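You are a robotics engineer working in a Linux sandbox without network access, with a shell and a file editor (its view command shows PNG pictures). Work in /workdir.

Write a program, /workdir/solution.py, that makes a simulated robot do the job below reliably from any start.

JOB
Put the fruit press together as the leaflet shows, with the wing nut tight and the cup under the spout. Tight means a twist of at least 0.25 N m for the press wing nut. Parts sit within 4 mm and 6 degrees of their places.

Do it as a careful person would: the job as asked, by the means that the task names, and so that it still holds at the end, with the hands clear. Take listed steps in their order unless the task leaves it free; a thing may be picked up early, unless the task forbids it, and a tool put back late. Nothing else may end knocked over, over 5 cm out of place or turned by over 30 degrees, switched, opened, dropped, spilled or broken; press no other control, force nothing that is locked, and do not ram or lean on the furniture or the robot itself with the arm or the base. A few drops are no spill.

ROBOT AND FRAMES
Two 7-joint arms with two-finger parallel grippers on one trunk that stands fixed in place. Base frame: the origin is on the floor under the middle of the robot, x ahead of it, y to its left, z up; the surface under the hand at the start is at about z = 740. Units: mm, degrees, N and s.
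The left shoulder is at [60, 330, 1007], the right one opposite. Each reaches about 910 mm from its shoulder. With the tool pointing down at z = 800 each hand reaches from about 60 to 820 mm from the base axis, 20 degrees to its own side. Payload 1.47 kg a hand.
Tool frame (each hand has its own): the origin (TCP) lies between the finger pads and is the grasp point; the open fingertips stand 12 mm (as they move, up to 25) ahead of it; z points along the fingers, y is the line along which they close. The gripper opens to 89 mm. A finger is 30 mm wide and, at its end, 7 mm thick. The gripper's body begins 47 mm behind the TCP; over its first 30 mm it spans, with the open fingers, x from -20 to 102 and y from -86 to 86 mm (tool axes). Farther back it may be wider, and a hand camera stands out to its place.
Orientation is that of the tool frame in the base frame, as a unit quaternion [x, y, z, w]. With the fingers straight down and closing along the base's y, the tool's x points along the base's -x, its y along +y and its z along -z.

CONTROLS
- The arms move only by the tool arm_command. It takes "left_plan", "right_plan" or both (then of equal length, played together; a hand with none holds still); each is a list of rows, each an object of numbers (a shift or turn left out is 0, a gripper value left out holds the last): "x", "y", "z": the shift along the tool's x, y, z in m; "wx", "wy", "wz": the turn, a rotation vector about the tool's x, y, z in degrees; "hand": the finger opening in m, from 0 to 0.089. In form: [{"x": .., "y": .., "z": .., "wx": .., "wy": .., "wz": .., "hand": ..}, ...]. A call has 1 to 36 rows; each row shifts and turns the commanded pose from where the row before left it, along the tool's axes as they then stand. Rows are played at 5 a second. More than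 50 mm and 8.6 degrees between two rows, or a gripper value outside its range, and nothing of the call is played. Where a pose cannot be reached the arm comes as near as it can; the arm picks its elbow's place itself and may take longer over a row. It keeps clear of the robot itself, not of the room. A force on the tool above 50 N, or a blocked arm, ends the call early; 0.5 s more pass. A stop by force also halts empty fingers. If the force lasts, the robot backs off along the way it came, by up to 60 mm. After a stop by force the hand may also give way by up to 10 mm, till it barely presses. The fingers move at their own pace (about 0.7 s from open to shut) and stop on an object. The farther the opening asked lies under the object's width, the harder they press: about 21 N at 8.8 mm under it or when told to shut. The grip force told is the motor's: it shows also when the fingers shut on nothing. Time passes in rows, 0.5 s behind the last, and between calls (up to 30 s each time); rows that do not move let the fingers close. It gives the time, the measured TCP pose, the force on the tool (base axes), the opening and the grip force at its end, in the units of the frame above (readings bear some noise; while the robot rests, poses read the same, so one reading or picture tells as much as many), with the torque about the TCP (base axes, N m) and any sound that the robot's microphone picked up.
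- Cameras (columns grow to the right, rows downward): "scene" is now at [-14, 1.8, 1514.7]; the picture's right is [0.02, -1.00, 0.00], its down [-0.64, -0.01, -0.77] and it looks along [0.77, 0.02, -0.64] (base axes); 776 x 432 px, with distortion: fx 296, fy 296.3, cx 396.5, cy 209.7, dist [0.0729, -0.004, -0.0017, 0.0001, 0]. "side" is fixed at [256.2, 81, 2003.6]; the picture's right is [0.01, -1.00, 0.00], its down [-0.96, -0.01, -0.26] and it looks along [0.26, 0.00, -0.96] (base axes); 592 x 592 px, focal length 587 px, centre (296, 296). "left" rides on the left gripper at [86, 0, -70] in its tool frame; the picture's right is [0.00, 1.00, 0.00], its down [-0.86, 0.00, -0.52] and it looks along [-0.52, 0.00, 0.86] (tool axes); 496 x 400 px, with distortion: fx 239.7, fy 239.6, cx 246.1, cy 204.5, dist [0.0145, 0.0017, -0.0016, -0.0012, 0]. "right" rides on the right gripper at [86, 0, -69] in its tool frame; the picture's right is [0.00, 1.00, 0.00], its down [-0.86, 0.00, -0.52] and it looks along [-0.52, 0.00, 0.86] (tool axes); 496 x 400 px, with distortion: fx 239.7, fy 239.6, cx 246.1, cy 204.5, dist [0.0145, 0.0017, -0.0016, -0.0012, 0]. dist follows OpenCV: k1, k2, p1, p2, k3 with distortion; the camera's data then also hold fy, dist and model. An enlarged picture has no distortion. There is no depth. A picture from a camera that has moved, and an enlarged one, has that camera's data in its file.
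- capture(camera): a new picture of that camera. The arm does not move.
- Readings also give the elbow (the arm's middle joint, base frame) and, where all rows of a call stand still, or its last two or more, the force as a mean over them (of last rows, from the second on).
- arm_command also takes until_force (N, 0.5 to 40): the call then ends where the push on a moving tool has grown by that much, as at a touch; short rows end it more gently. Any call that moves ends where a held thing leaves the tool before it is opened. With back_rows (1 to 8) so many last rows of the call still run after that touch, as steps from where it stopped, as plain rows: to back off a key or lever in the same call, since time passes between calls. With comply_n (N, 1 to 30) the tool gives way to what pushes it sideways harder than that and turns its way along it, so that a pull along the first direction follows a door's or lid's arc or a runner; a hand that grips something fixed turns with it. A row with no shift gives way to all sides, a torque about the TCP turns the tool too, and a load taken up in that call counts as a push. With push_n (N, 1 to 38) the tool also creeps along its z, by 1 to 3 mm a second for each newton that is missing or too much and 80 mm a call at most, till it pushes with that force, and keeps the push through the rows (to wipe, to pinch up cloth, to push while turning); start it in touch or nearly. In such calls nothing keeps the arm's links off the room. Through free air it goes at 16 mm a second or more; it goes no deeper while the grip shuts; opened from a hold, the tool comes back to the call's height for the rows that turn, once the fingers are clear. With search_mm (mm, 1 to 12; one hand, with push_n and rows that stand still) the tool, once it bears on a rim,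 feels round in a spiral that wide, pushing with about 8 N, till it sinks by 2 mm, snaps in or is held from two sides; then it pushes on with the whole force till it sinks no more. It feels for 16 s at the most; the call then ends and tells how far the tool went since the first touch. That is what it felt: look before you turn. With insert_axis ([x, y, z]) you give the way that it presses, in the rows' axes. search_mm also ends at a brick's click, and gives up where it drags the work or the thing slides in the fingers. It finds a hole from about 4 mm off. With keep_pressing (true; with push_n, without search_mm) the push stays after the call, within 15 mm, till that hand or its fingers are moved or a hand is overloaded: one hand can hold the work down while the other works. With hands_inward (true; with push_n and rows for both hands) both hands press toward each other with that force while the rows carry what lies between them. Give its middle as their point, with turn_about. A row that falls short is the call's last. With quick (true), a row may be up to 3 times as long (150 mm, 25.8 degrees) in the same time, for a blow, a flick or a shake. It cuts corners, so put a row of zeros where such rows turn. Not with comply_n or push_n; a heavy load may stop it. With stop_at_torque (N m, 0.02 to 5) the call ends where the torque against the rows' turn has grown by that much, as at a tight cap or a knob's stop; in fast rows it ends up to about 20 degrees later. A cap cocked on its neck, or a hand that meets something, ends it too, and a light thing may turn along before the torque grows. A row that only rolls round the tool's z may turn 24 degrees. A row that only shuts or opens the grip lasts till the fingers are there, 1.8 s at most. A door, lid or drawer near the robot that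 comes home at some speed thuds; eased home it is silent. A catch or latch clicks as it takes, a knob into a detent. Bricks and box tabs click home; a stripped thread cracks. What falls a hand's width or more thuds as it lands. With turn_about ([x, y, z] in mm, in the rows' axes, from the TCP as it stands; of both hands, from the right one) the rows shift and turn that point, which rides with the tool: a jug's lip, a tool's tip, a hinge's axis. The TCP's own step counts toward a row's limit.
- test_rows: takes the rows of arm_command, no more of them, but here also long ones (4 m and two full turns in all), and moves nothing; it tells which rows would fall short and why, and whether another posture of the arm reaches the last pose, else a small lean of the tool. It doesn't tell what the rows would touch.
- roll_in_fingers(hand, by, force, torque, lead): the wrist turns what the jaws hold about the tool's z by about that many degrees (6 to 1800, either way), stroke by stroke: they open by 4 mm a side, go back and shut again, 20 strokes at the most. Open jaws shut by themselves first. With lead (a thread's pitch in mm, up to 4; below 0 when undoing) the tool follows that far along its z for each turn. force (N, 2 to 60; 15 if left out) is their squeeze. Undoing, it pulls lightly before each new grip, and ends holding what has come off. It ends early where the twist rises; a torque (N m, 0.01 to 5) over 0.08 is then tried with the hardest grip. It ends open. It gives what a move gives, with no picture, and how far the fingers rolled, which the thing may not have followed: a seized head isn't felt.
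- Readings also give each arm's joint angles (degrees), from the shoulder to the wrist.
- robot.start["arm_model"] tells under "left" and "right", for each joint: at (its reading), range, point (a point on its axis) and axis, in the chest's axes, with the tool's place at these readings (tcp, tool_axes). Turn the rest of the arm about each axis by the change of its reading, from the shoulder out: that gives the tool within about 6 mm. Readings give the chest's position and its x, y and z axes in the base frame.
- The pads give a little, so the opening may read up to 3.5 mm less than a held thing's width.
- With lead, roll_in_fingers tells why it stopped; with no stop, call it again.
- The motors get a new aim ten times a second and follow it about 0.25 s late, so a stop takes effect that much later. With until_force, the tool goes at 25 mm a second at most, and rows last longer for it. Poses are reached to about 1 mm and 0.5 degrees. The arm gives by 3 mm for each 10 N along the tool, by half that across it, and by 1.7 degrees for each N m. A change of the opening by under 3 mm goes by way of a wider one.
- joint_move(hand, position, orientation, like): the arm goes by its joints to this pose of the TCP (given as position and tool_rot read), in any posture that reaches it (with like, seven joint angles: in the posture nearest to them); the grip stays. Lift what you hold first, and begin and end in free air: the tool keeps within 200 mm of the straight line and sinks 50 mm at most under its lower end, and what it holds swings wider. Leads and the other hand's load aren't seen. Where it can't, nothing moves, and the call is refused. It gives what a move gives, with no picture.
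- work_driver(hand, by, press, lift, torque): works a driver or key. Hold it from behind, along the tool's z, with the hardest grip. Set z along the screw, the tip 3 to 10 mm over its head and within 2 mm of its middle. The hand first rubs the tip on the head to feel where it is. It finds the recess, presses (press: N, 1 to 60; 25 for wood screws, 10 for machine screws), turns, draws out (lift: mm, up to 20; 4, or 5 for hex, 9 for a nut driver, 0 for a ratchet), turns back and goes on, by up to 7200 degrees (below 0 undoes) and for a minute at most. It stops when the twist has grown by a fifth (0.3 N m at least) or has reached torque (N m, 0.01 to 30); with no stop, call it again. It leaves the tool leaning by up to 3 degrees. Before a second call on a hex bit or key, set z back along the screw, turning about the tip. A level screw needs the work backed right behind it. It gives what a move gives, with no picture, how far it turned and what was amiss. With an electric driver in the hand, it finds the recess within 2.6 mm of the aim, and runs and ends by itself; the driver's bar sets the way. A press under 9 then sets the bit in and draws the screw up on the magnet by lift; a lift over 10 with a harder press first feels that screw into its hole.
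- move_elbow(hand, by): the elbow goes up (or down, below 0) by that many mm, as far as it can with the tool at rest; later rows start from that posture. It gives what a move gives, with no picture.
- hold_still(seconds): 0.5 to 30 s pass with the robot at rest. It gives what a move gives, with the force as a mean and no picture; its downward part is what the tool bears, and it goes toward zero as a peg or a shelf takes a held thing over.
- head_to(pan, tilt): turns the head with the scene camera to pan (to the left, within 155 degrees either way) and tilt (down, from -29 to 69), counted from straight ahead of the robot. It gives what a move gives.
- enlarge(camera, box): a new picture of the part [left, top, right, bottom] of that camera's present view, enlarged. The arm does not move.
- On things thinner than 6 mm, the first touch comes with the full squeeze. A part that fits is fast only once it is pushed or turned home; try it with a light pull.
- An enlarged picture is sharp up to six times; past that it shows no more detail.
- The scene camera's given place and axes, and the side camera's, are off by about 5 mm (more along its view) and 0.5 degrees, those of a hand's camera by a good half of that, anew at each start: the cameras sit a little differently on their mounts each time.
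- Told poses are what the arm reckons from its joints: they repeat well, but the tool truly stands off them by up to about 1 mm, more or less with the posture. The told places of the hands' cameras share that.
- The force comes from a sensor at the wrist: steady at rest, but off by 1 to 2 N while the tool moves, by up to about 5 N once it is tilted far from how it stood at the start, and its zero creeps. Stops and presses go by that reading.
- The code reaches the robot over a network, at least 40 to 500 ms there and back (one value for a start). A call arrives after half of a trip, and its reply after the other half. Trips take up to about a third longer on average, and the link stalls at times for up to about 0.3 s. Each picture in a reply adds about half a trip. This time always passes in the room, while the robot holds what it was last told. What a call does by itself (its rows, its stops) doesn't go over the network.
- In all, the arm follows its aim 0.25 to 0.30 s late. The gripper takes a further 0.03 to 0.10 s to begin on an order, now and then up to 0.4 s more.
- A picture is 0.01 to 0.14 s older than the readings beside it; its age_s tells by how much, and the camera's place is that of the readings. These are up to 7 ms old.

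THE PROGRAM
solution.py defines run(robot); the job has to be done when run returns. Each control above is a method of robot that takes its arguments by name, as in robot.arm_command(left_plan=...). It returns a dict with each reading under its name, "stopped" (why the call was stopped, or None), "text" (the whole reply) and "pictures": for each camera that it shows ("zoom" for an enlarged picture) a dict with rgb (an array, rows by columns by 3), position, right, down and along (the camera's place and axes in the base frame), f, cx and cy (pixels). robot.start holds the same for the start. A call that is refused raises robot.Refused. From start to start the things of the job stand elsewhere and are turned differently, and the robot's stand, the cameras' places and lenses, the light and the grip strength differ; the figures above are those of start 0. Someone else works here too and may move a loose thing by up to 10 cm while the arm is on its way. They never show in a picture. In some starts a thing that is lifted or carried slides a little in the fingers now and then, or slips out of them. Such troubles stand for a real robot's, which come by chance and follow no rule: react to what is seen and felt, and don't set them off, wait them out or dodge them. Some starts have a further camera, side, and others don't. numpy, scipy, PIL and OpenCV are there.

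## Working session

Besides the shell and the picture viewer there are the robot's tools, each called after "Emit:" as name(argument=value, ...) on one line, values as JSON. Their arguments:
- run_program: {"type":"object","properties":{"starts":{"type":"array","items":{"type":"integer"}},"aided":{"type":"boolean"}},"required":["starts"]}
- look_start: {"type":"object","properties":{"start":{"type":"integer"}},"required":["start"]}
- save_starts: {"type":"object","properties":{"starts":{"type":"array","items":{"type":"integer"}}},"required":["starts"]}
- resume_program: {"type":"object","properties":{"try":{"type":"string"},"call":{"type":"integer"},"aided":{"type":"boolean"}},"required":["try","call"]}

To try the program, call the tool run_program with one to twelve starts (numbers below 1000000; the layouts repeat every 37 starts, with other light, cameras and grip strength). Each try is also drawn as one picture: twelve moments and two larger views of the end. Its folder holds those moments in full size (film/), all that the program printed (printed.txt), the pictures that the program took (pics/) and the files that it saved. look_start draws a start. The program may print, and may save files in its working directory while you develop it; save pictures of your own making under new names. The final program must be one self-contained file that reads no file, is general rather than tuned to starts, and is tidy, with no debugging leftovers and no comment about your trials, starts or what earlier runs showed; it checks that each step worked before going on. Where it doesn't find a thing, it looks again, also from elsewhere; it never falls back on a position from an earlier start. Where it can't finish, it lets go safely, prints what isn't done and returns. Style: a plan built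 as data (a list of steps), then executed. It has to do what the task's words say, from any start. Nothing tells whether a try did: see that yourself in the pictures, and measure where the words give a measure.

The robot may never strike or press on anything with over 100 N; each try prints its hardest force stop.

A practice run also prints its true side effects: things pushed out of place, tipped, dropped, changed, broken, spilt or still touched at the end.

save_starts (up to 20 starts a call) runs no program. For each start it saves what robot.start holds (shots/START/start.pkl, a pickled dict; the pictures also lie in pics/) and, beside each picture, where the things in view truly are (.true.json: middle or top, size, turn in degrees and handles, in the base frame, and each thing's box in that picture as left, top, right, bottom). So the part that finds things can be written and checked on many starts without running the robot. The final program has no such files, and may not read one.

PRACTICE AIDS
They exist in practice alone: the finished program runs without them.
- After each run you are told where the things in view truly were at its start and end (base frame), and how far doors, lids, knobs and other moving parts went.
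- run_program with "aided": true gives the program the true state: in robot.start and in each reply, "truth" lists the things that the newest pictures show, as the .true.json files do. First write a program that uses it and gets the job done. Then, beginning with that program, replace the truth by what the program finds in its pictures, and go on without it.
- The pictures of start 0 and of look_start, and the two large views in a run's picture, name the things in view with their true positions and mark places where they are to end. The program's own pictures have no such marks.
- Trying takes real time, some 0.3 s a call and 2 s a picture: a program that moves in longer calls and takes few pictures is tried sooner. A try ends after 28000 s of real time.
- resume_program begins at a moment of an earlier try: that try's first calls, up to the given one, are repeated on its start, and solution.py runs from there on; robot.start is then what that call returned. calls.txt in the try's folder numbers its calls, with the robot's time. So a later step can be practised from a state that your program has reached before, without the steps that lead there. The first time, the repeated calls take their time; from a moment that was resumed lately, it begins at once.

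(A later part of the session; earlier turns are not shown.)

```bash
cd /workdir && cat src/c_z_shapes.py src/c_zz_strays.py
```

```text
# ---------------------------------------------------------------------------- the things

@dataclass
class Shape:
    """A thing's size and looks: an outline to measure it by, marks (layer, points) to find it by."""
    radius: float
    height: float
    outline: Callable
    marks: list
    least_score: float
    yaws: Sequence = (0.0,)
    half: tuple = (0.0, 0.0)

    def extent(self, placing):
        """Points on the thing's outside."""
        rims = [rectangle(*self.half, z, corner=0, spacing=8) if any(self.half) else circle(self.radius, z)[::2]
                for z in np.linspace(0, self.height, 2 + int(self.height // 50))]
        return placed(np.vstack(rims), placing)[:, :3]

    def solid(self, placing):
        if np.any(placing[4:]):
            points = self.extent(placing)
            middle, sides, yaw = cv2.minAreaRect(points[:, :2].astype(np.float32))
            return Prism(middle, points[:, 2].max(), half=np.divide(sides, 2), yaw=yaw)
        radius = 0.0 if any(self.half) else self.radius
        return Prism(placing, placing[2] + self.height, radius, self.half, placing[3])


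def drum(radius, low, high, eye, shade=ANY):
    """The edges of an upright cylinder; the shade is that of its silhouette."""
    top = circle(radius, high, shade)
    return np.vstack([averted(top, eye), facing(circle(radius, low, shade), eye),
                      facing(circle(radius - 0.4, high, DARKER), eye)])


def plate_outline(eye):
    return np.vstack([drum(57, 0, 15, eye, GREYER), circle(25.2, 40), circle(7.4, 40, LIGHTER, 1.5)])


def spacer_outline(eye):
    return np.vstack([drum(26, 0, 30, eye, GREYER), circle(7.2, 28, LIGHTER, 1.5)])


def hoop_outline(eye):
    inner_top, inner_foot = circle(58, 14.5, REDDER), circle(58, 0, REDDER)
    return np.vstack([drum(83, 0, 14.5, eye, GREYER), facing(inner_top, eye), averted(inner_foot, eye)])


def washer_outline(eye):
    return np.vstack([circle(22.9, 11.3), circle(9, 12.3, spacing=1.5)])


def cup_outline(eye):
    return np.vstack([circle(27.2, 52, DARKER), circle(23.5, 52, LIGHTER)])


def mark_outline(eye):
    """The black ring on the board that marks the cup's place."""
    return np.vstack([circle(28.8, 0, DARKER), circle(30.6, 0, LIGHTER)])


def nut_outline(eye):
    hub, foot = circle(16.4, 24.3, LIGHTER, 2), circle(16.4, 0, LIGHTER, 2)
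    edges = [averted(hub[np.abs(hub[:, 1]) > 9], eye), facing(foot[np.abs(foot[:, 1]) > 9], eye),
             circle(7.1, 24.3, LIGHTER, 1.5)]
    for z, seen in ((30.5, averted), (8.7, facing)):
        wings = rectangle(45.5, 4.5, z, LIGHTER, end_spacing=1.5)
        edges.append(seen(wings[np.abs(wings[:, 0]) > 20], eye))
    return np.vstack(edges)


def slat_outline(eye):
    sides = [line((14.5 * u, 5 * v, 60), (14.5 * u, 5 * v, 110), unit(np.array([u, v, 0.0])), spacing=5)
             for u in (1, -1) for v in (1, -1) if (u * eye[0] > 14.5) != (v * eye[1] > 5)]
    chamfer = rectangle(14.5, 5, 113.5, corner=1.5, spacing=2.5, end_spacing=0.9)
    chamfer = chamfer[dot(chamfer[:, 6:9] + UP, unit(eye - chamfer[:, :3])) > 0.25]
    return np.vstack([rectangle(13, 3.5, 115, corner=1.5, spacing=2.5, end_spacing=0.5), chamfer, *sides])


def rack_outline(eye):
    return np.vstack([averted(rectangle(120.8, 88.5, 19, GREYER), eye),
                      facing(rectangle(120.8, 88.5, 0, GREYER), eye)])


def ring_outline(eye):
    """The ring of pockets, the tray's rim and the spindle's tip, with the foot on the table."""
    side = np.vstack([line((79.6, -17, 94.2), (79.6, 17, 94.2), (1, 0, 0), DARKER),
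                      line((60.35, -12, 94.2), (60.35, 12, 94.2), (1, 0, 0), LIGHTER)])
    return np.vstack([*(placed(side, placing_of((0, 0), 0, 30 * k)) for k in range(12)),
                      circle(4.9, SPINDLE_TOP - TABLE, DARKER)])


def tray_outline(eye):
    return np.vstack([ring_outline(eye), averted(circle(100, 88.3, GREYER), eye)])


def leaflet_edges(grow, shade=ANY):
    heights = np.linspace(20, 240, 5)
    sides = [line((0.577 * z - 4, s * (211 + grow), z), (0.577 * z + 4, s * (211 + grow), z), (0, s, 0), shade)
             for z in heights for s in (1, -1)]
    ends = [line((0.577 * z, -200, z), (0.577 * z, 200, z), (s, 0, 0), shade, 25)
            for z, s in ((2 - grow, -1), (260 + grow, 1))]
    return np.vstack(sides + ends)


WING = line((20, 0, 24), (40, 0, 24), (0, 1, 0))
NUT_PLAN = nut_outline(1000 * UP) * [1, 1, 0, *[1] * 9] + [0, 0, 24, *[0] * 9]
BOARD_CENTRE = placing_of((37.5, 0), 0)
SHAPES = {
    "tray": Shape(100, 235, tray_outline, [
        ("red", band(15, 50, 88)), ("red", band(60, 92, 88)), ("not red", band(122, 130, 88)),
        ("edge", circle(99, 88))], 0.3),
    "board": Shape(200, 16, None, [
        ("wood", line((168, -90, 16), (168, 90, 16), (1, 0, 0))),
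        ("not wood", placed(rectangle(152, 115, 16), BOARD_CENTRE)),
        ("edge", placed(rectangle(142.5, 105, 16), BOARD_CENTRE))], 0.05, range(0, 360, 2)),
    "plate": Shape(57, 40, plate_outline, [
        ("wood", band(10, 50, 15)), ("not pale", band(10, 50, 15)), ("not wood", band(70, 76, 15)),
        ("edge", np.vstack([circle(57, 15), circle(25, 40), circle(7.5, 40)]))], 0.35),
    "spacer": Shape(26, 30, spacer_outline, [
        ("pale", band(12, 22, 30)), ("not bright", band(0, 4, 30)),
        ("edge", circle(26, 30)), ("edge", circle(8, 30))], 0.42),
    "hoop": Shape(83, 15, hoop_outline, [
        ("red", band(62, 79, 15)), ("not red", band(5, 38, 15)),
        ("edge", np.vstack([circle(83, 15), circle(58, 15)]))], 0.4),
    "washer": Shape(22.5, 12, washer_outline, [
        ("grey", band(10, 21, 12)), ("not dark", band(12, 19, 12)),
        ("edge", circle(22.3, 12)), ("edge", circle(8, 12))], 0.36),
    "cup": Shape(27, 52, cup_outline, [
        ("grey", band(5, 25, 52)), ("bright", circle(25.5, 52)),
        ("edge", np.vstack([circle(28, 52), circle(23, 52)]))], 0.55),
    "mark": Shape(31, 0, mark_outline, [
        ("dark", circle(29.7, 0)), ("not dark", circle(24, 0)), ("wood", circle(24, 0))], 0.15),
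    "nut": Shape(46, 32, nut_outline, [
        ("dark", band(4, 13, 24)), ("grey", band(4, 13, 24)),
        ("dark", WING), ("dark", placed(WING, placing_of((0, 0), 0, 180))),
        ("not dark", rectangle(58, 36, 24)), ("edge", NUT_PLAN)], 0.38, range(0, 180, 10)),
    "slat": Shape(15, 115, slat_outline, [], 1.0, half=(14.5, 5)),
    "rack": Shape(150, 22, rack_outline, [
        ("wood", np.vstack([rectangle(110, 78, 19), rectangle(60, 40, 19)])),
        ("not wood", rectangle(138, 106, 19)), ("edge", rectangle(121, 88.5, 19))],
        0.12, range(0, 180, 3), (121, 89)),
    "leaflet": Shape(230, 260, None, [
        ("bright", leaflet_edges(-8)), ("grey", leaflet_edges(-8)), ("not bright", leaflet_edges(10))],
        0.5, range(-21, 22, 3)),
}


def spot(views, shape, centre, half, z=TABLE, strictness=1.0):
    """The different placings at which the views show the shape, the clearest first."""
    found = []
    seen = [sighting for view in views for sighting in sightings(view, shape, centre, half, z, strictness)]
    for _, placing in sorted(seen, key=lambda sighting: -sighting[0]):
        if all(length(placing[:2] - other[:2]) > 1.5 * shape.radius for other in found):
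            found.append(placing)
    return found


# ---------------------------------------------------------------------------- fallen parts

def block(half_x, half_y, low, high):
    """A block's edge points, one a row: point, tangent and the normals of the two faces."""
    half, axes, rows = np.array([half_x, half_y, (high - low) / 2]), np.eye(3), []
    for along, first, second in ((0, 1, 2), (1, 2, 0), (2, 0, 1)):
        for a, b in itertools.product((axes[first], -axes[first]), (axes[second], -axes[second])):
            count = math.ceil(half[along] / 5)
            for share in (2 * np.arange(count) + 1) / count - 1:
                point = (a + b) * (half - 0.3) + share * half * axes[along] + (low + high) / 2 * UP
                rows.append([*point, *axes[along], *a, *b])
    return np.array(rows)


def cylinder(radius, low, high):
    """The same for a cylinder or, with a radius below 0, for a hole."""
    rows, sign = [], np.sign(radius)
    for angle in range(0, 360, 15 if abs(radius) > 12 else 30):
        out, edge = sign * heading(angle), abs(radius) * heading(angle)
        rows += [[*edge + z * UP, *heading(angle + 90), *out, *way * UP] for z, way in ((low, -1), (high, 1))]
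        if radius > 0 and high - low > 20:
            rows += [[*edge + z * UP, *UP, *heading(angle - 7.5), *heading(angle + 7.5)]
                     for z in np.linspace(low, high, 5)[1:-1]]
    return np.array(rows)


def rings(radius, *heights):
    return np.vstack([radius * heading(np.arange(0, 360, 36)) + z * UP for z in heights])


@dataclass
class Body:
    """How a part looks in any attitude: its colour, points just inside it, and its edges."""
    colour: str
    inside: np.ndarray
    edges: np.ndarray
    reversible: bool = False

    def rim(self, eyes):
        """For eyes in the part's own frame: which edges lie between a seen and a hidden face."""
        points, first, second = self.edges[:, :3], self.edges[:, 6:9], self.edges[:, 9:]
        first_seen, second_seen = eyes @ first.T > dot(points, first), eyes @ second.T > dot(points, second)
        deep_in_hole = (dot(points, first) < 0) & first_seen
        return (first_seen != second_seen) & ~deep_in_hole

    def outline(self, eye):
        edges = self.edges[self.rim(eye)]
        across = unit(np.cross(edges[:, 3:6], edges[:, :3] - eye))
        return np.c_[edges[:, :6], across, np.zeros_like(across)]

    def fit(self, views, guess):
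        """The placing that suits the views best, and the share of the edges found there."""
        def outline(eye):
            return placed(self.outline(eye @ turn_of(attitude) + middle) - np.r_[middle, np.zeros(9)], attitude)

        middle, attitude = self.inside.mean(0), guess * [0, 0, 0, 1, 1, 1]
        start = np.r_[guess[:3] + turn_of(guess) @ middle, 0, 0, 0]
        found, share, _ = max((fit(views, outline, start, (3, 3, 4, 4, 4, 4), spans)
                               for spans in ((3, 1.5, 0.8), (6, 4, 2, 1))), key=lambda result: result[1])
        turn = Rotation.from_matrix(turn_of(found) @ turn_of(guess))
        return np.r_[found[:3] - turn.apply(middle), turn.as_euler("ZYX", degrees=True)], share

    def attitudes(self, placing):
        """The placings that look like this one, the most upright first."""
        turn = Rotation.from_matrix(turn_of(placing) * [1, -1, -1])
        top = placing[:3] + turn_of(placing) @ UP * self.edges[:, 2].max()
        placings = [placing, np.r_[top, turn.as_euler("ZYX", degrees=True)]][:1 + self.reversible]
        return sorted(placings, key=lambda each: length(upright(each)[1]))


WINGS = block(45.5, 4.5, 8.7, 30.5)
BODIES = {
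    "slat": Body("pale", np.array([(x, 0, z) for x in (-11, 0, 11) for z in np.linspace(4, 111, 8)]),
                 block(14.5, 5, 0, 115), True),
    "spacer": Body("pale", rings(21, 5, 25), np.vstack([cylinder(26, 0, 30), cylinder(-7.2, 0, 30)]), True),
    "plate": Body("wood", np.vstack([rings(51, 6), rings(19, 35)]),
                  np.vstack([cylinder(57, 0, 15), cylinder(25, 40, 40)[1::2], cylinder(-7.4, 0, 40)])),
    "hoop": Body("red", np.vstack([rings(64, 6), rings(77, 6)]),
                 np.vstack([cylinder(83, 0, 14.5), cylinder(-58, 0, 14.5)])),
    "washer": Body("grey", rings(17, 6), np.vstack([cylinder(22.7, 0, 11.5), cylinder(-8, 0, 12)]), True),
    "cup": Body("grey", rings(23, 5, 47), np.vstack([cylinder(27, 0, 52), cylinder(-23.5, 52, 52)[1::2]])),
    "nut": Body("dark", np.array([*rings(12, 4), *((x, 0, z) for x in (-40, -26, 26, 40) for z in (14, 26))]),
                np.vstack([cylinder(16.4, 0, 24.3), WINGS[np.abs(WINGS[:, 0]) > 18]])),
}


class Evidence:
    """Rates many placings of a body at once against one view, which may show known parts too."""
    BLURS = (3.0, 1.5, 0.8)

    def __init__(self, view, body, known):
        self.view, self.body = view, body
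        unknown = np.ones(view.image.shape[:2], np.float32)
        for points in known:
            cv2.fillConvexPoly(unknown, cv2.convexHull(view.project(points).round().astype(np.int32)), 0.0)
        colour = layers_of(view.image, 70)[body.colour]
        self.colour = cv2.GaussianBlur(np.minimum(colour, 0.5 + unknown), (0, 0), 1.0)
        self.edges = {}
        for blur in self.BLURS:
            layers = layers_of(view.image, 70, blur, 0.03 / blur ** 2)
            self.edges[blur] = np.dstack([layers["square"], layers["skew"]])

    def sample(self, layer, pixels, outside):
        cells = np.clip(pixels.round().astype(int), 0, self.view.size - 1)
        values = layer[cells[..., 1], cells[..., 0]]
        values[np.abs(cells - pixels).max(-1) > 1] = outside
        return values

    def coloured(self, points):
        return self.sample(self.colour, self.view.project(points), 0.4)

    def outlined(self, feet, turns, blur):
        rim = self.body.rim(np.einsum("ni,nij->nj", self.view.eye - feet, turns))
        which, edge = np.nonzero(rim)
        points, tangents = (np.einsum("nij,nj->ni", turns[which], self.body.edges[edge, k:k + 3]) for k in (0, 3))
        pixels = self.view.project(points + feet[which])
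        across, down = (self.view.project(points + feet[which] + tangents) - pixels).T
        double = 2 * np.arctan2(-down, across)
        match = dot(self.sample(self.edges[blur], pixels, 0.0), np.c_[np.cos(double), np.sin(double)])
        return np.bincount(which, np.maximum(match, -0.2), len(feet)) / rim.sum(1)


class Search:
    """Looks in several views for a part that lies in any attitude.

    Random guesses that have the part's colour in all views are improved step by step.
    """
    HOLLOW = ("tray", "rack")

    def __init__(self, views, body, room, known):
        self.body, self.room, self.middle = body, room, body.inside.mean(0)
        self.evidence = [Evidence(view, body, known) for view in views]
        self.random = np.random.default_rng(0)

    def gaps(self, points, ignore=()):
        gaps = self.room.clearance(points.reshape(-1, 1, 3), np.zeros(1), ("unseen", *ignore))
        return gaps.reshape(points.shape[:-1])

    def rate(self, guesses, blur=None):
        """Rates guesses (middle and quaternion) by colour, free room, support and, with blur, edges."""
        turns = Rotation.from_quat(guesses[:, 3:]).as_matrix()
        feet = guesses[:, :3] - turns @ self.middle
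        points = feet[:, None] + self.body.inside @ turns.transpose(0, 2, 1)
        free = self.gaps(points, self.HOLLOW)
        afloat = np.min([free, *(self.room.things[name][0].distance(points) for name in self.HOLLOW)], axis=(0, 2))
        scores = np.mean([each.coloured(points) for each in self.evidence], axis=(0, 2))
        scores *= (free > 0.5).mean(1) ** 2 * ramp(afloat, 30, 8)
        if not self.body.reversible:
            scores *= ramp(turns[:, 2, 2], -3, 0)
        if blur is not None:
            scores *= np.mean([each.outlined(feet, turns, blur) for each in self.evidence], axis=0)
        return scores

    def scatter(self, near, reach=170.0, count=60000):
        seeds = at(near, TABLE) + self.random.uniform((-reach, -reach, 4), (reach, reach, 240), (8 * count, 3))
        seeds = seeds[np.mean([each.coloured(seeds) for each in self.evidence], axis=0) > 0.6]
        seeds = np.vstack([seeds[(self.gaps(seeds, self.HOLLOW) > 0.5) & (self.gaps(seeds) < 30)], at(near, TABLE)])
        angles = np.c_[self.random.uniform(0, 360, count), 90 * self.random.integers(0, 2, (count, 2))]
        turns = Rotation.from_euler("ZYX", self.random.normal(angles, 8), degrees=True)
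        anchors = turns.apply(self.random.choice(self.body.inside, count) - self.middle)
        guesses = np.c_[self.random.choice(seeds, count) - anchors, turns.as_quat()]
        return guesses[np.argsort(-self.rate(guesses))[:count // 4]]

    def improve(self, guesses, blur, shift, rounds):
        scores, tries = self.rate(guesses, blur), 8
        swing = 60 / self.body.inside.std(0)[[2, 2, 0]].clip(20)
        for _ in range(rounds):
            trials = np.repeat(guesses, tries, axis=0)
            nudges = self.random.normal(0, shift * self.random.uniform(0.2, 1.2, (len(trials), 1)), (len(trials), 6))
            turns = Rotation.from_quat(trials[:, 3:]) * Rotation.from_rotvec(swing * nudges[:, 3:], degrees=True)
            trials = np.c_[trials[:, :3] + nudges[:, :3] * (0.7, 0.7, 1.2), turns.as_quat()]
            rated = self.rate(trials, blur)
            best = tries * np.arange(len(guesses)) + rated.reshape(-1, tries).argmax(1)
            guesses = np.where((rated[best] > scores)[:, None], trials[best], guesses)
            scores = np.maximum(rated[best], scores)
        return guesses

    def distinct(self, guesses, blur, count, cell=15.0, crowd=6):
        """The best guesses, with only a few from each neighbourhood."""
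        kept = guesses[:0]
        for guess in guesses[np.argsort(-self.rate(guesses, blur))]:
            if len(kept) < count and (length(kept[:, :3] - guess[:3]) < cell).sum() < crowd:
                kept = np.vstack([kept, guess])
        return kept

    def placings(self, near):
        """The likely placings near this place, the best first."""
        guesses = self.scatter(near)
        for blur, count, shift, rounds in zip(Evidence.BLURS, (500, 150, 40), (4.0, 2.0, 0.8), (14, 25, 40)):
            guesses = self.improve(self.distinct(guesses, blur, count), blur, shift, rounds)
        guesses = self.distinct(guesses, blur, 3, 25, 1)
        turns = Rotation.from_quat(guesses[:, 3:])
        placings = np.c_[guesses[:, :3] - turns.apply(self.middle), turns.as_euler("ZYX", degrees=True)]
        return placings[self.rate(guesses, blur) > 0.25]
```

```bash
cd /workdir && cat src/d_arm.py
```

```text
# ---------------------------------------------------------------------------- the robot

class Link:
    """Calls the robot and keeps its newest readings."""

    def __init__(self, robot):
        self.robot = robot
        self.readings = robot.start

    def call(self, control, **arguments):
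        try:
            reply = getattr(self.robot, control)(**arguments)
        except self.robot.Refused as refusal:
            raise Trouble(f"{control} was refused: {refusal}") from refusal
        if "left_position" in reply:
            self.readings = reply
        return reply

    def picture(self, camera, box=None):
        if box is None:
            return self.call("capture", camera=camera)["pictures"][camera]
        return self.call("enlarge", camera=camera, box=box)["pictures"]["zoom"]


NO_LOAD = np.zeros((0, 3))


class Arm:
    UPPER, FORE, WRIST, HAND = 297.7, 351.2, 76.0, 247.0
    STRETCH = 646.0
    ROLL_RANGE = 163.0
    BALL_RADII = np.array([50.0, 50, 58, 58, 52, 52, 55, 65])

    def __init__(self, link, room, side):
        self.link, self.room, self.side = link, room, side
        start = link.robot.start
        self.shoulder = np.add(start["chest position"], start["arm_model"][side]["point"][1])
        self.sign = 1 if side == "left" else -1
        self.other = None
        self.load = NO_LOAD
        self.opening = 89.0
        self.mount = np.zeros(6)
        self.press = None
        self.parked = False
        self.aim = np.zeros(6)
        self.aim = self.pose
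        last_joint = self.reading("joint angles")[6] * self.sign
        self.aim[3] += 360 * round((last_joint - self.posture(self.aim[None])[1][0]) / 360)
        self.lens = View(start["pictures"][side])
        self.eye = (self.lens.eye - self.aim[:3]) @ axes_of(self.aim)
        self.eye_axes = axes_of(self.aim).T @ self.lens.axes

    def reading(self, name):
        return np.array(self.link.readings[f"{self.side}_{name}"], float)

    @property
    def pose(self):
        """The measured pose, with its yaw counted like that of the commanded one."""
        angles = Rotation.from_quat(self.reading("tool_rot")).as_euler("ZYX", degrees=True)
        angles = self.aim[3:] + wrap(angles - [0, 0, 180] - self.aim[3:])
        return np.r_[self.reading("position"), angles]

    @property
    def twist(self):
        """The torque with which the hand turns clockwise about its own axis."""
        return -float(self.reading("moment") @ axes_of(self.aim)[:, 2])

    @property
    def width(self):
        return float(self.reading("grip_width"))

    # ---- what the arm can do

    def posture(self, poses):
        """With the elbow up: the stretch, the wrist's roll and bend, and balls along the links."""
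        axes = axes_of(poses)
        tool = axes[..., 2]
        hub = poses[:, :3] - self.HAND * tool
        inward = square_to(self.shoulder - hub, tool)
        for _ in range(3):
            wrist = hub + self.WRIST * inward
            stretch = length(wrist - self.shoulder)
            along = unit(wrist - self.shoulder)
            above = square_to(UP, along)
            span = np.clip(stretch, 100, self.STRETCH)[:, None]
            ahead = (self.UPPER ** 2 - self.FORE ** 2 + span ** 2) / (2 * span)
            elbow = self.shoulder + ahead * along + np.sqrt(self.UPPER ** 2 - ahead ** 2) * above
            hinge, chord = np.cross(above, along), unit(wrist - elbow)
            forearm = 0.975 * chord + 0.221 * np.cross(hinge, chord)
            inward = -square_to(forearm, tool)
        nominal = poses[:, 3] - bearing(poses[:, :3] - self.shoulder)
        roll = np.degrees(np.arctan2(-dot(inward, axes[..., 1]), -dot(inward, axes[..., 0])))
        bend = np.degrees(np.arccos(dot(forearm, tool)))
        across = 45 * np.cross(tool, inward)
        balls = [hub + 30 * tool, hub - 20 * tool, wrist + across, wrist - across,
                 *(wrist - back * forearm for back in (80, 160, 240)), elbow]
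        return stretch, nominal + wrap(roll - nominal), bend, np.stack(balls, 1)

    def ease(self, poses):
        """How far the poses lie inside the arm's limits (about in mm); below 0 is outside."""
        stretch, roll, bend, _ = self.posture(poses)
        slope = np.degrees(np.arccos(np.clip(-axes_of(poses)[:, 2, 2], -1, 1)))
        return np.min([self.STRETCH - stretch, stretch - 215, 2 * (self.ROLL_RANGE - np.abs(roll)),
                       2 * (bend - 20), 2 * (150 - bend), 2 * (68 - slope)], axis=0)

    def unwound(self, poses):
        """The same poses with their yaw in the turn that the wrist can take."""
        poses = np.array(poses, float, ndmin=2)
        poses[:, 3] -= 360 * np.round(self.posture(poses)[1] / 360)
        return poses

    def body(self, poses, opening, load):
        """The hand, its load and the links as points with radii."""
        points = np.vstack([hand_points(opening), load])
        hand = poses[:, None, :3] + points @ axes_of(poses).transpose(0, 2, 1)
        return np.hstack([hand, self.posture(poses)[3]]), np.r_[np.zeros(len(points)), self.BALL_RADII]

    def clearance(self, poses):
        points, radii = self.body(poses, self.opening, self.load)
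        gap = self.room.clearance(points, radii)
        other = self.other.aim[None]
        hand = other[0, :3] - np.outer([30, 110], axes_of(other)[0, :, 2])
        for ball, radius in zip([*hand, *self.other.posture(other)[3][0]], [100, 100, *self.BALL_RADII]):
            gap = np.minimum(gap, (length(points[:, ::4] - ball) - radius - 20).min(1))
        return gap

    def merit(self, ways, opening, ignore=()):
        """How well the empty hand could follow each way (ways by poses by 6); below 0 it cannot."""
        merit = np.minimum(self.ease(ways.reshape(-1, 6)).reshape(ways.shape[:2]).min(1) - 1, 35)
        able = merit > 0
        if able.any():
            points, radii = self.body(ways[able].reshape(-1, 6), opening, NO_LOAD)
            gaps = self.room.clearance(points, radii, ("table", *ignore))
            gaps[(points[..., 2] - radii).min(1) < TABLE + 1] = 0
            merit[able] = np.minimum(merit[able], 4 * (gaps.reshape(-1, ways.shape[1]).min(1) - 2.5))
        return merit

    def route(self, goal, margin=14.0):
        """Via poses of the shortest of a family of clear ways to the goal, the goal included."""
        ends = np.array([self.aim, goal])
        least_ease = min(0.0, self.ease(ends).min() - 1)
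        end_gaps = self.clearance(ends)

        def clear(start, end):
            poses = between(start, end, 14, 6)
            if self.ease(poses).min() < least_ease:
                return False
            away = length(poses[:, None, :3] - ends[:, :3]) + 2 * length(poses[:, None, 3:] - ends[:, 3:])
            needed = np.minimum(margin, (end_gaps - 1 + 0.15 * away).min(1))
            return all((self.clearance(poses[k::3]) >= needed[k::3]).all()
                       for k in range(min(3, len(poses))))

        def exits(end):
            back = bearing(self.shoulder - end[:3])
            shifts = [rise * UP + pull * heading(back) + side * heading(back + 90)
                      for rise in (0, 50, 110, 180, 260, 340) for pull in (-90, 0, 70, 170)
                      for side in (0, -130, 130)]
            poses = np.array([moved(end, shift) for shift in shifts])
            return list(poses[self.ease(poses) >= least_ease])

        def cost(*poses):
            changes = np.diff(poses, axis=0)
            return np.hypot(length(changes[:, :3]), length(changes[:, 3:])).sum()

        if clear(self.aim, goal):
            return [goal]
        firsts = [pose for pose in exits(self.aim) if clear(self.aim, pose)]
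        lasts = [pose for pose in exits(goal) if clear(pose, goal)]
        pairs = sorted(itertools.product(firsts, lasts), key=lambda pair: cost(self.aim, *pair, goal))
        for first, last in pairs:
            if clear(first, last):
                return [first, last, goal]
        raise Trouble(f"the {self.side} hand has no clear way to {goal.round()}")

    # ---- moving

    def rows(self, poses, start=None):
        poses = np.array([self.aim if start is None else start, *poses])
        axes = axes_of(poses)
        shifts = np.einsum("ni,nij->nj", np.diff(poses[:, :3], axis=0), axes[:-1]) / 1000
        turns = Rotation.from_matrix(axes[:-1].transpose(0, 2, 1) @ axes[1:]).as_rotvec(degrees=True)
        return [dict(zip(("x", "y", "z", "wx", "wy", "wz"), map(float, (*shift, *turn))))
                for shift, turn in zip(shifts, turns)]

    def play(self, poses, opening=None, **options):
        """Plays the poses and tells why the arm stopped early, if it did."""
        for first in range(0, len(poses), 36):
            part = poses[first:first + 36]
            rows = self.rows(part)
            if opening is not None:
                rows[0]["hand"], self.opening = opening / 1000, opening
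            stopped = self.link.call("arm_command", **{f"{self.side}_plan": rows}, **options)["stopped"]
            start, self.aim = self.aim, part[-1].copy()
            if stopped:
                self.aim = self.nearest_on([start, *part])
                return stopped
        return None

    def nearest_on(self, poses):
        """The pose on this way that lies nearest to the measured one."""
        fine = np.vstack([poses[0], *(between(a, b, 0.2, 0.2) for a, b in itertools.pairwise(poses))])
        offset = fine - self.pose
        offset[:, 3] = wrap(offset[:, 3])
        return fine[np.argmin(length(offset))]

    def move(self, *goals, step=40.0, opening=None):
        """Straight moves through free air, with a short rest at each corner."""
        legs = [[*between(a, b, step, 8.0), b] for a, b in itertools.pairwise([self.aim, *goals])]
        self.arrive(self.play(np.vstack(legs), opening))

    def arrive(self, stopped):
        """Checks a move through free air, and makes up for what the commanded pose has drifted."""
        goal = self.aim
        if not stopped and length(self.pose - goal) > 2.5:
            self.aim = self.pose
            stopped = self.play([*between(self.aim, goal, 10, 8), goal], until_force=10)
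        offset = self.pose - goal
        if stopped or length(offset[:3]) > 4:
            self.aim = self.pose
            raise Trouble(f"the {self.side} hand did not arrive: {stopped or 'it fell short'}")
        self.aim += 0.4 * offset

    def swing(self, pose):
        """A move by the joints, high over the table, that ends with the elbow up."""
        stretch, roll, bend, balls = (value[0] for value in self.posture(pose[None]))
        outward, upper = bearing(balls[2] + balls[3] - 2 * self.shoulder), balls[-1] - self.shoulder
        tilt = math.degrees(math.atan2(upper @ heading(outward), upper[2]))
        knee = math.acos((self.UPPER ** 2 + self.FORE ** 2 - stretch ** 2) / (2 * self.UPPER * self.FORE))
        like = [-self.sign * outward, tilt - 10, 0, 203 - math.degrees(knee), 0, bend, self.sign * roll]
        reply = self.link.call("joint_move", hand=self.side, position=pose[:3].tolist(),
                               orientation=Rotation.from_matrix(axes_of(pose)).as_quat().tolist(),
                               like=[float(angle) for angle in like])
        self.aim = pose.copy()
        self.arrive(reply["stopped"])

    def aloft(self, pose):
        """The pose high over this one from which the arm may swing."""
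        offset = at(pose - [*self.shoulder, 0, 0, 0], 0)
        place = self.shoulder + unit(offset) * np.clip(length(offset), 300, 520)
        return self.unwound(pose_of(at(place, 1130), pose[3]))[0]

    def travel(self, goal, opening=None):
        if self.parked:
            self.parked = False
            self.swing(self.aloft(goal))
        self.move(*self.route(goal), opening=opening)
        if length(self.reading("elbow") - self.posture(self.aim[None])[3][0, -1]) > 70:
            self.link.call("move_elbow", hand=self.side, by=200.0)

    def park(self):
        """Takes the hand up and as far to its own side as the room lets it."""
        angles = self.sign * np.array([65.0, 45.0, 25.0, 10.0, 0.0])
        poses = np.array([pose_of(at(self.shoulder + 300 * heading(a), 1200), a, -15) for a in angles])
        pose = poses[np.argmax(self.room.clearance(*self.body(poses, 89.0, self.load)))]
        if length(pose - self.aim) > 10:
            if self.aim[2] < 1100:
                self.move(*self.route(self.aloft(self.aim)))
            self.swing(pose)
        self.parked = True

    def feel(self, goal, force, step=5.0, **options):
        """A slow straight move that ends at a touch; tells whether it did."""
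        return bool(self.play(between(self.aim, goal, step, 4), until_force=force, **options))

    def search(self, push, reach):
        """Presses down and feels round for an opening."""
        down = (-UP @ axes_of(self.aim)).tolist()
        self.link.call("arm_command", **{f"{self.side}_plan": [{}, {}]},
                       push_n=push, search_mm=reach, insert_axis=down)
        self.aim = moved(self.pose, -0.3 * push * UP)

    def grip(self, opening):
        self.link.call("arm_command", **{f"{self.side}_plan": [{"hand": opening / 1000}]})
        self.opening = max(opening, self.width)

    # ---- looking

    def lens_at(self, pose):
        """The hand's camera as it would stand at this pose."""
        axes = axes_of(pose)
        self.lens.told = pose[:3] + axes @ self.eye, axes @ self.eye_axes
        self.lens.remount(self.mount)
        return self.lens

    def vantage(self, points, z, yaw, shift=0.0):
        """A pose at this height, with about this yaw, from which the camera sees all the points."""
        middle = at(points.mean(0), z) + shift
        back = heading(bearing(self.shoulder - middle))
        pulls = (0, 30, 60, 100, 150, 210, -50, -100)
        options = itertools.product(pulls, range(-180, 180, 20), (0, -25), (0, 40, 90))
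        options = sorted(options, key=lambda o: abs(o[0]) + 0.8 * abs(o[1]) - 2 * o[2] + 1.5 * o[3])
        poses = self.unwound([pose_of(middle + pull * back + rise * UP, yaw + turn, lean)
                              for pull, turn, lean, rise in options])
        for pose in poses[self.ease(poses) > 8]:
            lens = self.lens_at(pose)
            above_fingers = lens.project(points)[:, 1].max() < lens.centre[1] + 0.18 * lens.focal[1]
            if above_fingers and lens.shows(points).all() and self.clearance(pose[None])[0] > 14:
                return pose
        raise Trouble(f"the {self.side} hand cannot look at {middle.round()}")

    def look(self, points=None):
        """A picture from the hand, enlarged round the points if there are any."""
        box = None if points is None else self.lens_at(self.pose).box_round(points)
        return View(self.link.picture(self.side, box), self.mount)
```

```bash
cd /workdir && cat src/e_bench.py
```

```text
# ---------------------------------------------------------------------------- finding things

@dataclass(eq=False)
class Part:
    """A loose part. A slat in the rack has a slot: its place in the rack's own frame. A stray is
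    a part that is not standing where it should."""
    kind: str
    placing: np.ndarray = None
    slot: tuple = None
    stray: bool = False


SLOTS = [(x, y, 6.0) for y in (-66, 0, 66) for x in (-90, -30, 30, 90)]
PRESS_SOLIDS = ("board", "tray", "stack", "basket")


def around(place, radius, z):
    return circle(radius, z)[::3, :3] + at(place, 0)


def fit_press(views, rough):
    """The press's placing, the share of its edges found, and the mount of the views' camera."""
    for view in views:
        view.remount(np.zeros(6))
    rays = [(view, unit(at(tray, POCKET_TOP - 6) - view.eye))
            for view in views for tray in spot([view], SHAPES["tray"], rough, 40)[:1]]

    def misses(values):
        gaps = [np.cross(at(values, POCKET_TOP - 6) - view.eye - view.axes @ values[2:], ray) for view, ray in rays]
        return np.concatenate([*gaps, values[2:] / 4, (values[:2] - rough[:2]) / 20])

    values = least_squares(misses, np.r_[rough[:2], 0, 0, 0]).x
    fits = []
    for spans in ((4, 2.5), (6, 4, 2.5), (9, 6, 4, 2.5)):
        guess, mount = placing_of(values, yaw=rough[3]), np.r_[values[2:], 0, 0, 0]
        guess, _, mount = fit(views, tray_outline, guess, (6, 6, 0, 4, 0, 0), spans, mount)
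        fits.append(fit(views, ring_outline, guess, (4, 4, 0, 2, 0, 0), (3, 2, 1, 0.7), mount))
    return max(fits, key=lambda found: found[1])


class Bench:
    """Knows where the press and the loose parts are, and looks for them."""
    TABLE_HALF = np.array([330.0, 590.0])

    def __init__(self, robot):
        self.link, self.room = Link(robot), Room(wall=-520.0)
        self.arms = left, right = [Arm(self.link, self.room, side) for side in ("left", "right")]
        left.other, right.other = right, left
        self.room.things.update(
            robot=[Prism(arm.shoulder, 1000, 85) for arm in self.arms], stack=[], basket=[],
            unseen=[Prism((700, 0), SPINDLE_TOP, half=(450, 1200))])
        self.press = self.head_mount = self.rack = None
        self.wanted = {"plate": 1, "spacer": 3, "hoop": 1, "washer": 1, "nut": 1, "cup": 1}
        self.parts = [Part("slat", slot=slot) for slot in SLOTS]
        self.on_table = []

    def loose(self, kind):
        return [part for part in self.parts if part.kind == kind and not part.stray]

    def strays(self):
        return [part for part in self.parts if part.stray]

    def put(self, part, placing):
        """Notes where a loose part stands."""
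        part.placing = placing
        if part not in self.parts:
            self.parts.append(part)
        self.room.things[part] = [SHAPES[part.kind].solid(placing)]
        if not part.stray:
            self.on_table.append(placing[:2])

    def forget(self, part):
        self.parts.remove(part)
        self.room.things.pop(part, None)

    def lose(self, part):
        """Notes that a part is no longer at its placing, but likely near it."""
        if part in self.parts:
            self.forget(part)
        self.parts.append(Part(part.kind, part.placing, stray=True))

    def in_rack(self, slot):
        return self.rack + np.r_[turn_of(self.rack) @ slot, 0, 0, 0]

    def put_rack(self, placing):
        if self.rack is not None:
            placing[3] = self.rack[3] + wrap(placing[3] - self.rack[3], 180)
        self.rack = placing
        self.room.things["rack"] = [SHAPES["rack"].solid(placing)]
        for slat in self.parts:
            if slat.slot is not None:
                self.put(slat, self.in_rack(slat.slot))

    def on_press(self, points):
        solids = [solid for name in PRESS_SOLIDS for solid in self.room.things[name]]
        return any(solid.distance(points).min() < 0 for solid in solids)

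    def free_places(self, shape):
        """Placings on the table, between the things seen on it, with room for the shape."""
        low, high = np.min(self.on_table, axis=0), np.max(self.on_table, axis=0)
        places = np.array([(x, y, TABLE + 5) for x in np.arange(low[0], high[0], 40)
                           for y in np.arange(low[1], high[1], 40)])
        gaps = self.room.clearance(places[:, None], np.array([shape.radius]), ("table",))
        return [placing_of(place) for place in places[gaps > 20]]

    def use(self, arm):
        arm.other.park()
        if abs(arm.reading("joint angles")[2]) > 80:
            arm.park()
        return arm

    def by_distance(self, place):
        return sorted(self.arms, key=lambda arm: length(arm.shoulder[:2] - place[:2]))

    # ---- the press

    def overview(self, pan):
        for arm in self.arms:
            arm.park()
        self.link.call("head_to", pan=float(pan), tilt=55.0)
        return View(self.link.picture("scene"), self.head_mount)

    def set_press(self, placing):
        self.press = placing
        self.room.wall = min(placing[1] - 780, -520.0)
        self.room.things["spindle"] = [Prism(placing, SPINDLE_TOP, 7)]
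        self.room.things["tray"] = [
            Prism(placing, POCKET_TOP, 100),
            Prism(placing[:3] + 115 * heading(placing[3]), POCKET_TOP - 8, half=(16, 13), yaw=placing[3])]
        self.room.things["board"] = [
            Prism(placing[:3] + 37.5 * heading(placing[3]), BOARD_TOP, half=(143, 105), yaw=placing[3])]

    def find_press(self):
        for pan in (0, 40, -40):
            view = self.overview(pan)
            for tray in spot([view], SHAPES["tray"], (600, 0), (400, 700)):
                close = View(self.link.picture("scene", view.box_round(around(tray, 220, BOARD_TOP))))
                for board in spot([close], SHAPES["board"], tray, 12):
                    for arm in self.arms:
                        arm.press = None
                    return self.set_press(placing_of(tray, yaw=board[3]))
        raise Trouble("the press is not in sight")

    def calibrate(self, arm):
        """Measures the press, and how the hand's camera is mounted, from three sides."""
        points = np.vstack([around(self.press, 100, POCKET_TOP), at(self.press, SPINDLE_TOP)])
        outward = bearing(self.press[:3] - arm.shoulder)
        views = []
        for turn, aside, z in ((-115, 0, 1020), (0, 85, 1070), (115, 0, 1020)):
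            shift = aside * heading(outward + 90 * np.sign(wrap(self.press[3] - outward)))
            self.use(arm).travel(arm.vantage(points, z, outward + turn, shift))
            views.append(arm.look(around(self.press, 115, POCKET_TOP)))
        placing, share, mount = fit_press(views, self.press)
        if share < 0.5:
            raise Trouble(f"the {arm.side} camera cannot make out the press")
        arm.press, arm.mount = placing, mount

    def measure_press(self):
        near, far = self.by_distance(self.press)
        if near.press is None:
            self.calibrate(near)
            self.set_press(near.press)
        if far.press is None and length(far.shoulder[:2] - self.press[:2]) < 830:
            self.calibrate(far)

    def follow_press(self):
        """Makes up for a small shift of the press, which stands loose on the table."""
        arm = self.use(self.by_distance(self.press)[0])
        points = around(self.press, 105, POCKET_TOP)
        arm.travel(arm.vantage(points, 1040, bearing(self.press[:3] - arm.shoulder)))
        placing, share = best_fit(arm.look(points), tray_outline, arm.press, (3, 3, 0, 2, 0, 0), (3, 2, 1),
                                  (-6, 0, 6))
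        shift = placing - arm.press
        if share > 0.25 and length(shift) > 1.5:
            for each in self.arms:
                each.press = None if each.press is None else each.press + shift
            self.set_press(arm.press)

    # ---- the loose things

    def survey(self):
        """Finds the leaflet, the rack and the parts on the table anew."""
        whole = self.overview(bearing(self.press[:3]))
        if self.head_mount is None:
            for tray in spot([whole], SHAPES["tray"], self.press, 40)[:1]:
                self.head_mount = np.r_[(self.press - tray)[:3] @ whole.axes, 0, 0, 0]
                whole.remount(self.head_mount)
        for placing in spot([whole], SHAPES["leaflet"], self.press[:2] + (220, 0), (180, 350))[:1]:
            self.room.things["leaflet"] = [Leaflet(placing, placing[3])]
        views = []
        for side in (1, -1):
            corners = [(x, side * y, 0) for x in (-270, 300) for y in (0, self.TABLE_HALF[1])]
            box = whole.box_round(self.press[:3] + corners)
            views.append(View(self.link.picture("scene", box), self.head_mount))
        for part in [part for kind in self.wanted for part in self.loose(kind) if part.placing[2] == TABLE]:
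            self.forget(part)
        for placing in spot(views, SHAPES["rack"], self.press, self.TABLE_HALF):
            if self.room.things["board"][0].distance(placing[:3]) > 50:
                if self.rack is None or length((placing - self.rack)[:2]) > 20:
                    self.put_rack(placing)
                break
        if self.rack is None:
            raise Trouble("the rack is not in sight")
        self.gather(views)
        self.room.things.pop("unseen", None)
        for offset in itertools.product((160, -150), (0, 240, -240, 460, -460)):
            if self.missing():
                self.gather([self.peek(self.press[:2] + offset)])

    def peek(self, place):
        """A wide picture from above of what the head may not see."""
        arm = self.use(self.by_distance(place)[0])
        arm.travel(arm.vantage(around(place, 70, TABLE), 1010, bearing(at(place, 0) - arm.shoulder)), 89)
        return arm.look()

    def missing(self):
        found = [part.kind for part in self.parts if part in self.room.things]
        return [kind for kind, count in self.wanted.items() if found.count(kind) < count]

    def gather(self, views):
        for kind in self.missing():
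            for placing in spot(views, SHAPES[kind], self.press, self.TABLE_HALF):
                hidden = self.on_press(np.linspace(at(placing, TABLE + SHAPES[kind].height), views[0].eye, 80))
                free = all(length(placing[:2] - part.placing[:2]) > 35
                           for part in self.parts if part in self.room.things)
                if free and not hidden and kind in self.missing():
                    self.put(Part(kind), placing)
        for part in self.strays():
            if len(self.loose(part.kind)) == self.wanted.get(part.kind):
                self.forget(part)

    def look_round(self, points, enlarged):
        """Pictures of the points from three sides."""
        arm, views = self.by_distance(points.mean(0))[0], []
        outward = bearing(points.mean(0) - arm.shoulder)
        for turn in (-115, 0, 115):
            self.use(arm).travel(arm.vantage(points, max(1020, points[:, 2].max() + 70), outward + turn), 89)
            views.append(arm.look(points if enlarged else None))
        return views

    def pale_things(self):
        """Points round each of the slats and spacers whose places are known."""
        things = [SHAPES[kind].extent(part.placing) for kind in ("slat", "spacer") for part in self.loose(kind)]
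        things += [SHAPES["slat"].extent(solid.place) for solid in self.room.things["basket"] if any(solid.half)]
        return things + [np.vstack([around(solid.place, solid.radius, z) for z in (TRAY_FLOOR + 40, solid.top)])
                         for solid in self.room.things["stack"]]

    def find_stray(self, part):
        """Looks for a stray where it was last, and round about; tells whether it is found."""
        body = BODIES[part.kind]
        self.room.things.pop(part, None)
        for offset in (np.zeros(3), *(230 * heading(np.arange(0, 360, 60)))):
            place = part.placing[:3] + offset
            with contextlib.suppress(Trouble):
                views = self.look_round(around(place, 75, BOARD_TOP), False)
                for guess in Search(views, body, self.room, self.pale_things()).placings(place):
                    points = SHAPES[part.kind].extent(guess)
                    views = self.look_round(points + 15 * unit(points - points.mean(0)), True)
                    placing, share = body.fit(views, guess)
                    if share > 0.4:
                        self.put(part, body.attitudes(placing)[0])
                        return True
        return False

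    def locate_rack(self, arm):
        points = around(self.rack, 110, TABLE)
        self.use(arm).travel(arm.vantage(points, 1030, bearing(self.rack[:3] - arm.shoulder)))
        view = arm.look()
        for guess in spot([view], SHAPES["rack"], self.rack, 130):
            placing, share = best_fit(view, rack_outline, guess, (5, 5, 0, 3, 0, 0), (5, 3, 1.5), range(-16, 17, 8))
            if share > 0.2 and self.room.things["board"][0].distance(placing[:3]) > 50:
                return self.put_rack(placing)
        raise Trouble("the rack is not where it was")

    def measure(self, arm, shape, placing, yaw):
        """The placing of a thing as seen from close by; None if it is not about where expected."""
        top = placing[2] + shape.height
        points = around(placing, shape.radius + 18, top - 5)
        self.use(arm).travel(arm.vantage(points, top + 60 + shape.radius, yaw))
        view = arm.look(points)
        for guess in spot([view], shape, placing, 16, placing[2], strictness=0.4):
            placing, share, _ = fit([view], shape.outline, guess, (3, 3, 0, 6 * (len(shape.yaws) > 1), 0, 0))
            if share > 0.45:
                return placing
        return None

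    def locate(self, arm, part, yaw):
        """Measures a part, and follows it if it has been moved."""
        shape = SHAPES[part.kind]
        others = [other.placing for other in self.parts if other is not part]
        for turn in (0, 0, 90):
            placing = self.measure(arm, shape, part.placing, yaw + turn)
            if placing is not None:
                return self.put(part, placing)
            for guess in spot([arm.look()], shape, part.placing, 130, strictness=0.7):
                if all(length(guess[:2] - other[:2]) > 35 for other in others):
                    self.put(part, guess)
                    break
        self.lose(part)
        raise Trouble(f"the {part.kind} is not where it was")

    def locate_mark(self, arm):
        """Measures the cup's place anew, since tightening the nut can turn the press."""
        mark = placing_of(self.press[:3] + CUP_DISTANCE * heading(self.press[3]), BOARD_TOP)
        for turn, shift in ((0, 0), (50, -25), (-50, 25)):
            guess = moved(mark, shift * heading(self.press[3] + 90))
            placing = self.measure(arm, SHAPES["mark"], guess, self.press[3] + turn)
            if placing is not None:
                return placing
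        raise Trouble("the cup's ring is not in sight")

    @staticmethod
    def offset(arm, kind, placing):
        """How far a thing under the hand is from this placing; infinite if it is not seen."""
        found, share, _ = fit([arm.look()], SHAPES[kind].outline, placing, (2, 2, 0, 0, 0, 0), (3, 1.5))
        return (found - placing)[:3] if share > 0.3 else np.full(3, math.inf)

    @staticmethod
    def measure_slat(arm, placing):
        """The placing of the upright slat that is expected under the hand; None if there is none."""
        view = arm.look(np.vstack([around(placing, 28, placing[2] + z) for z in (55, 115)]))
        placing, share = best_fit(view, slat_outline, placing, (2, 2, 0, 0.7, 0.3, 0.3), (2, 1, 0.6),
                                  np.linspace(-7.5, 7.5, 7))
        return placing if share > 0.6 else None
```

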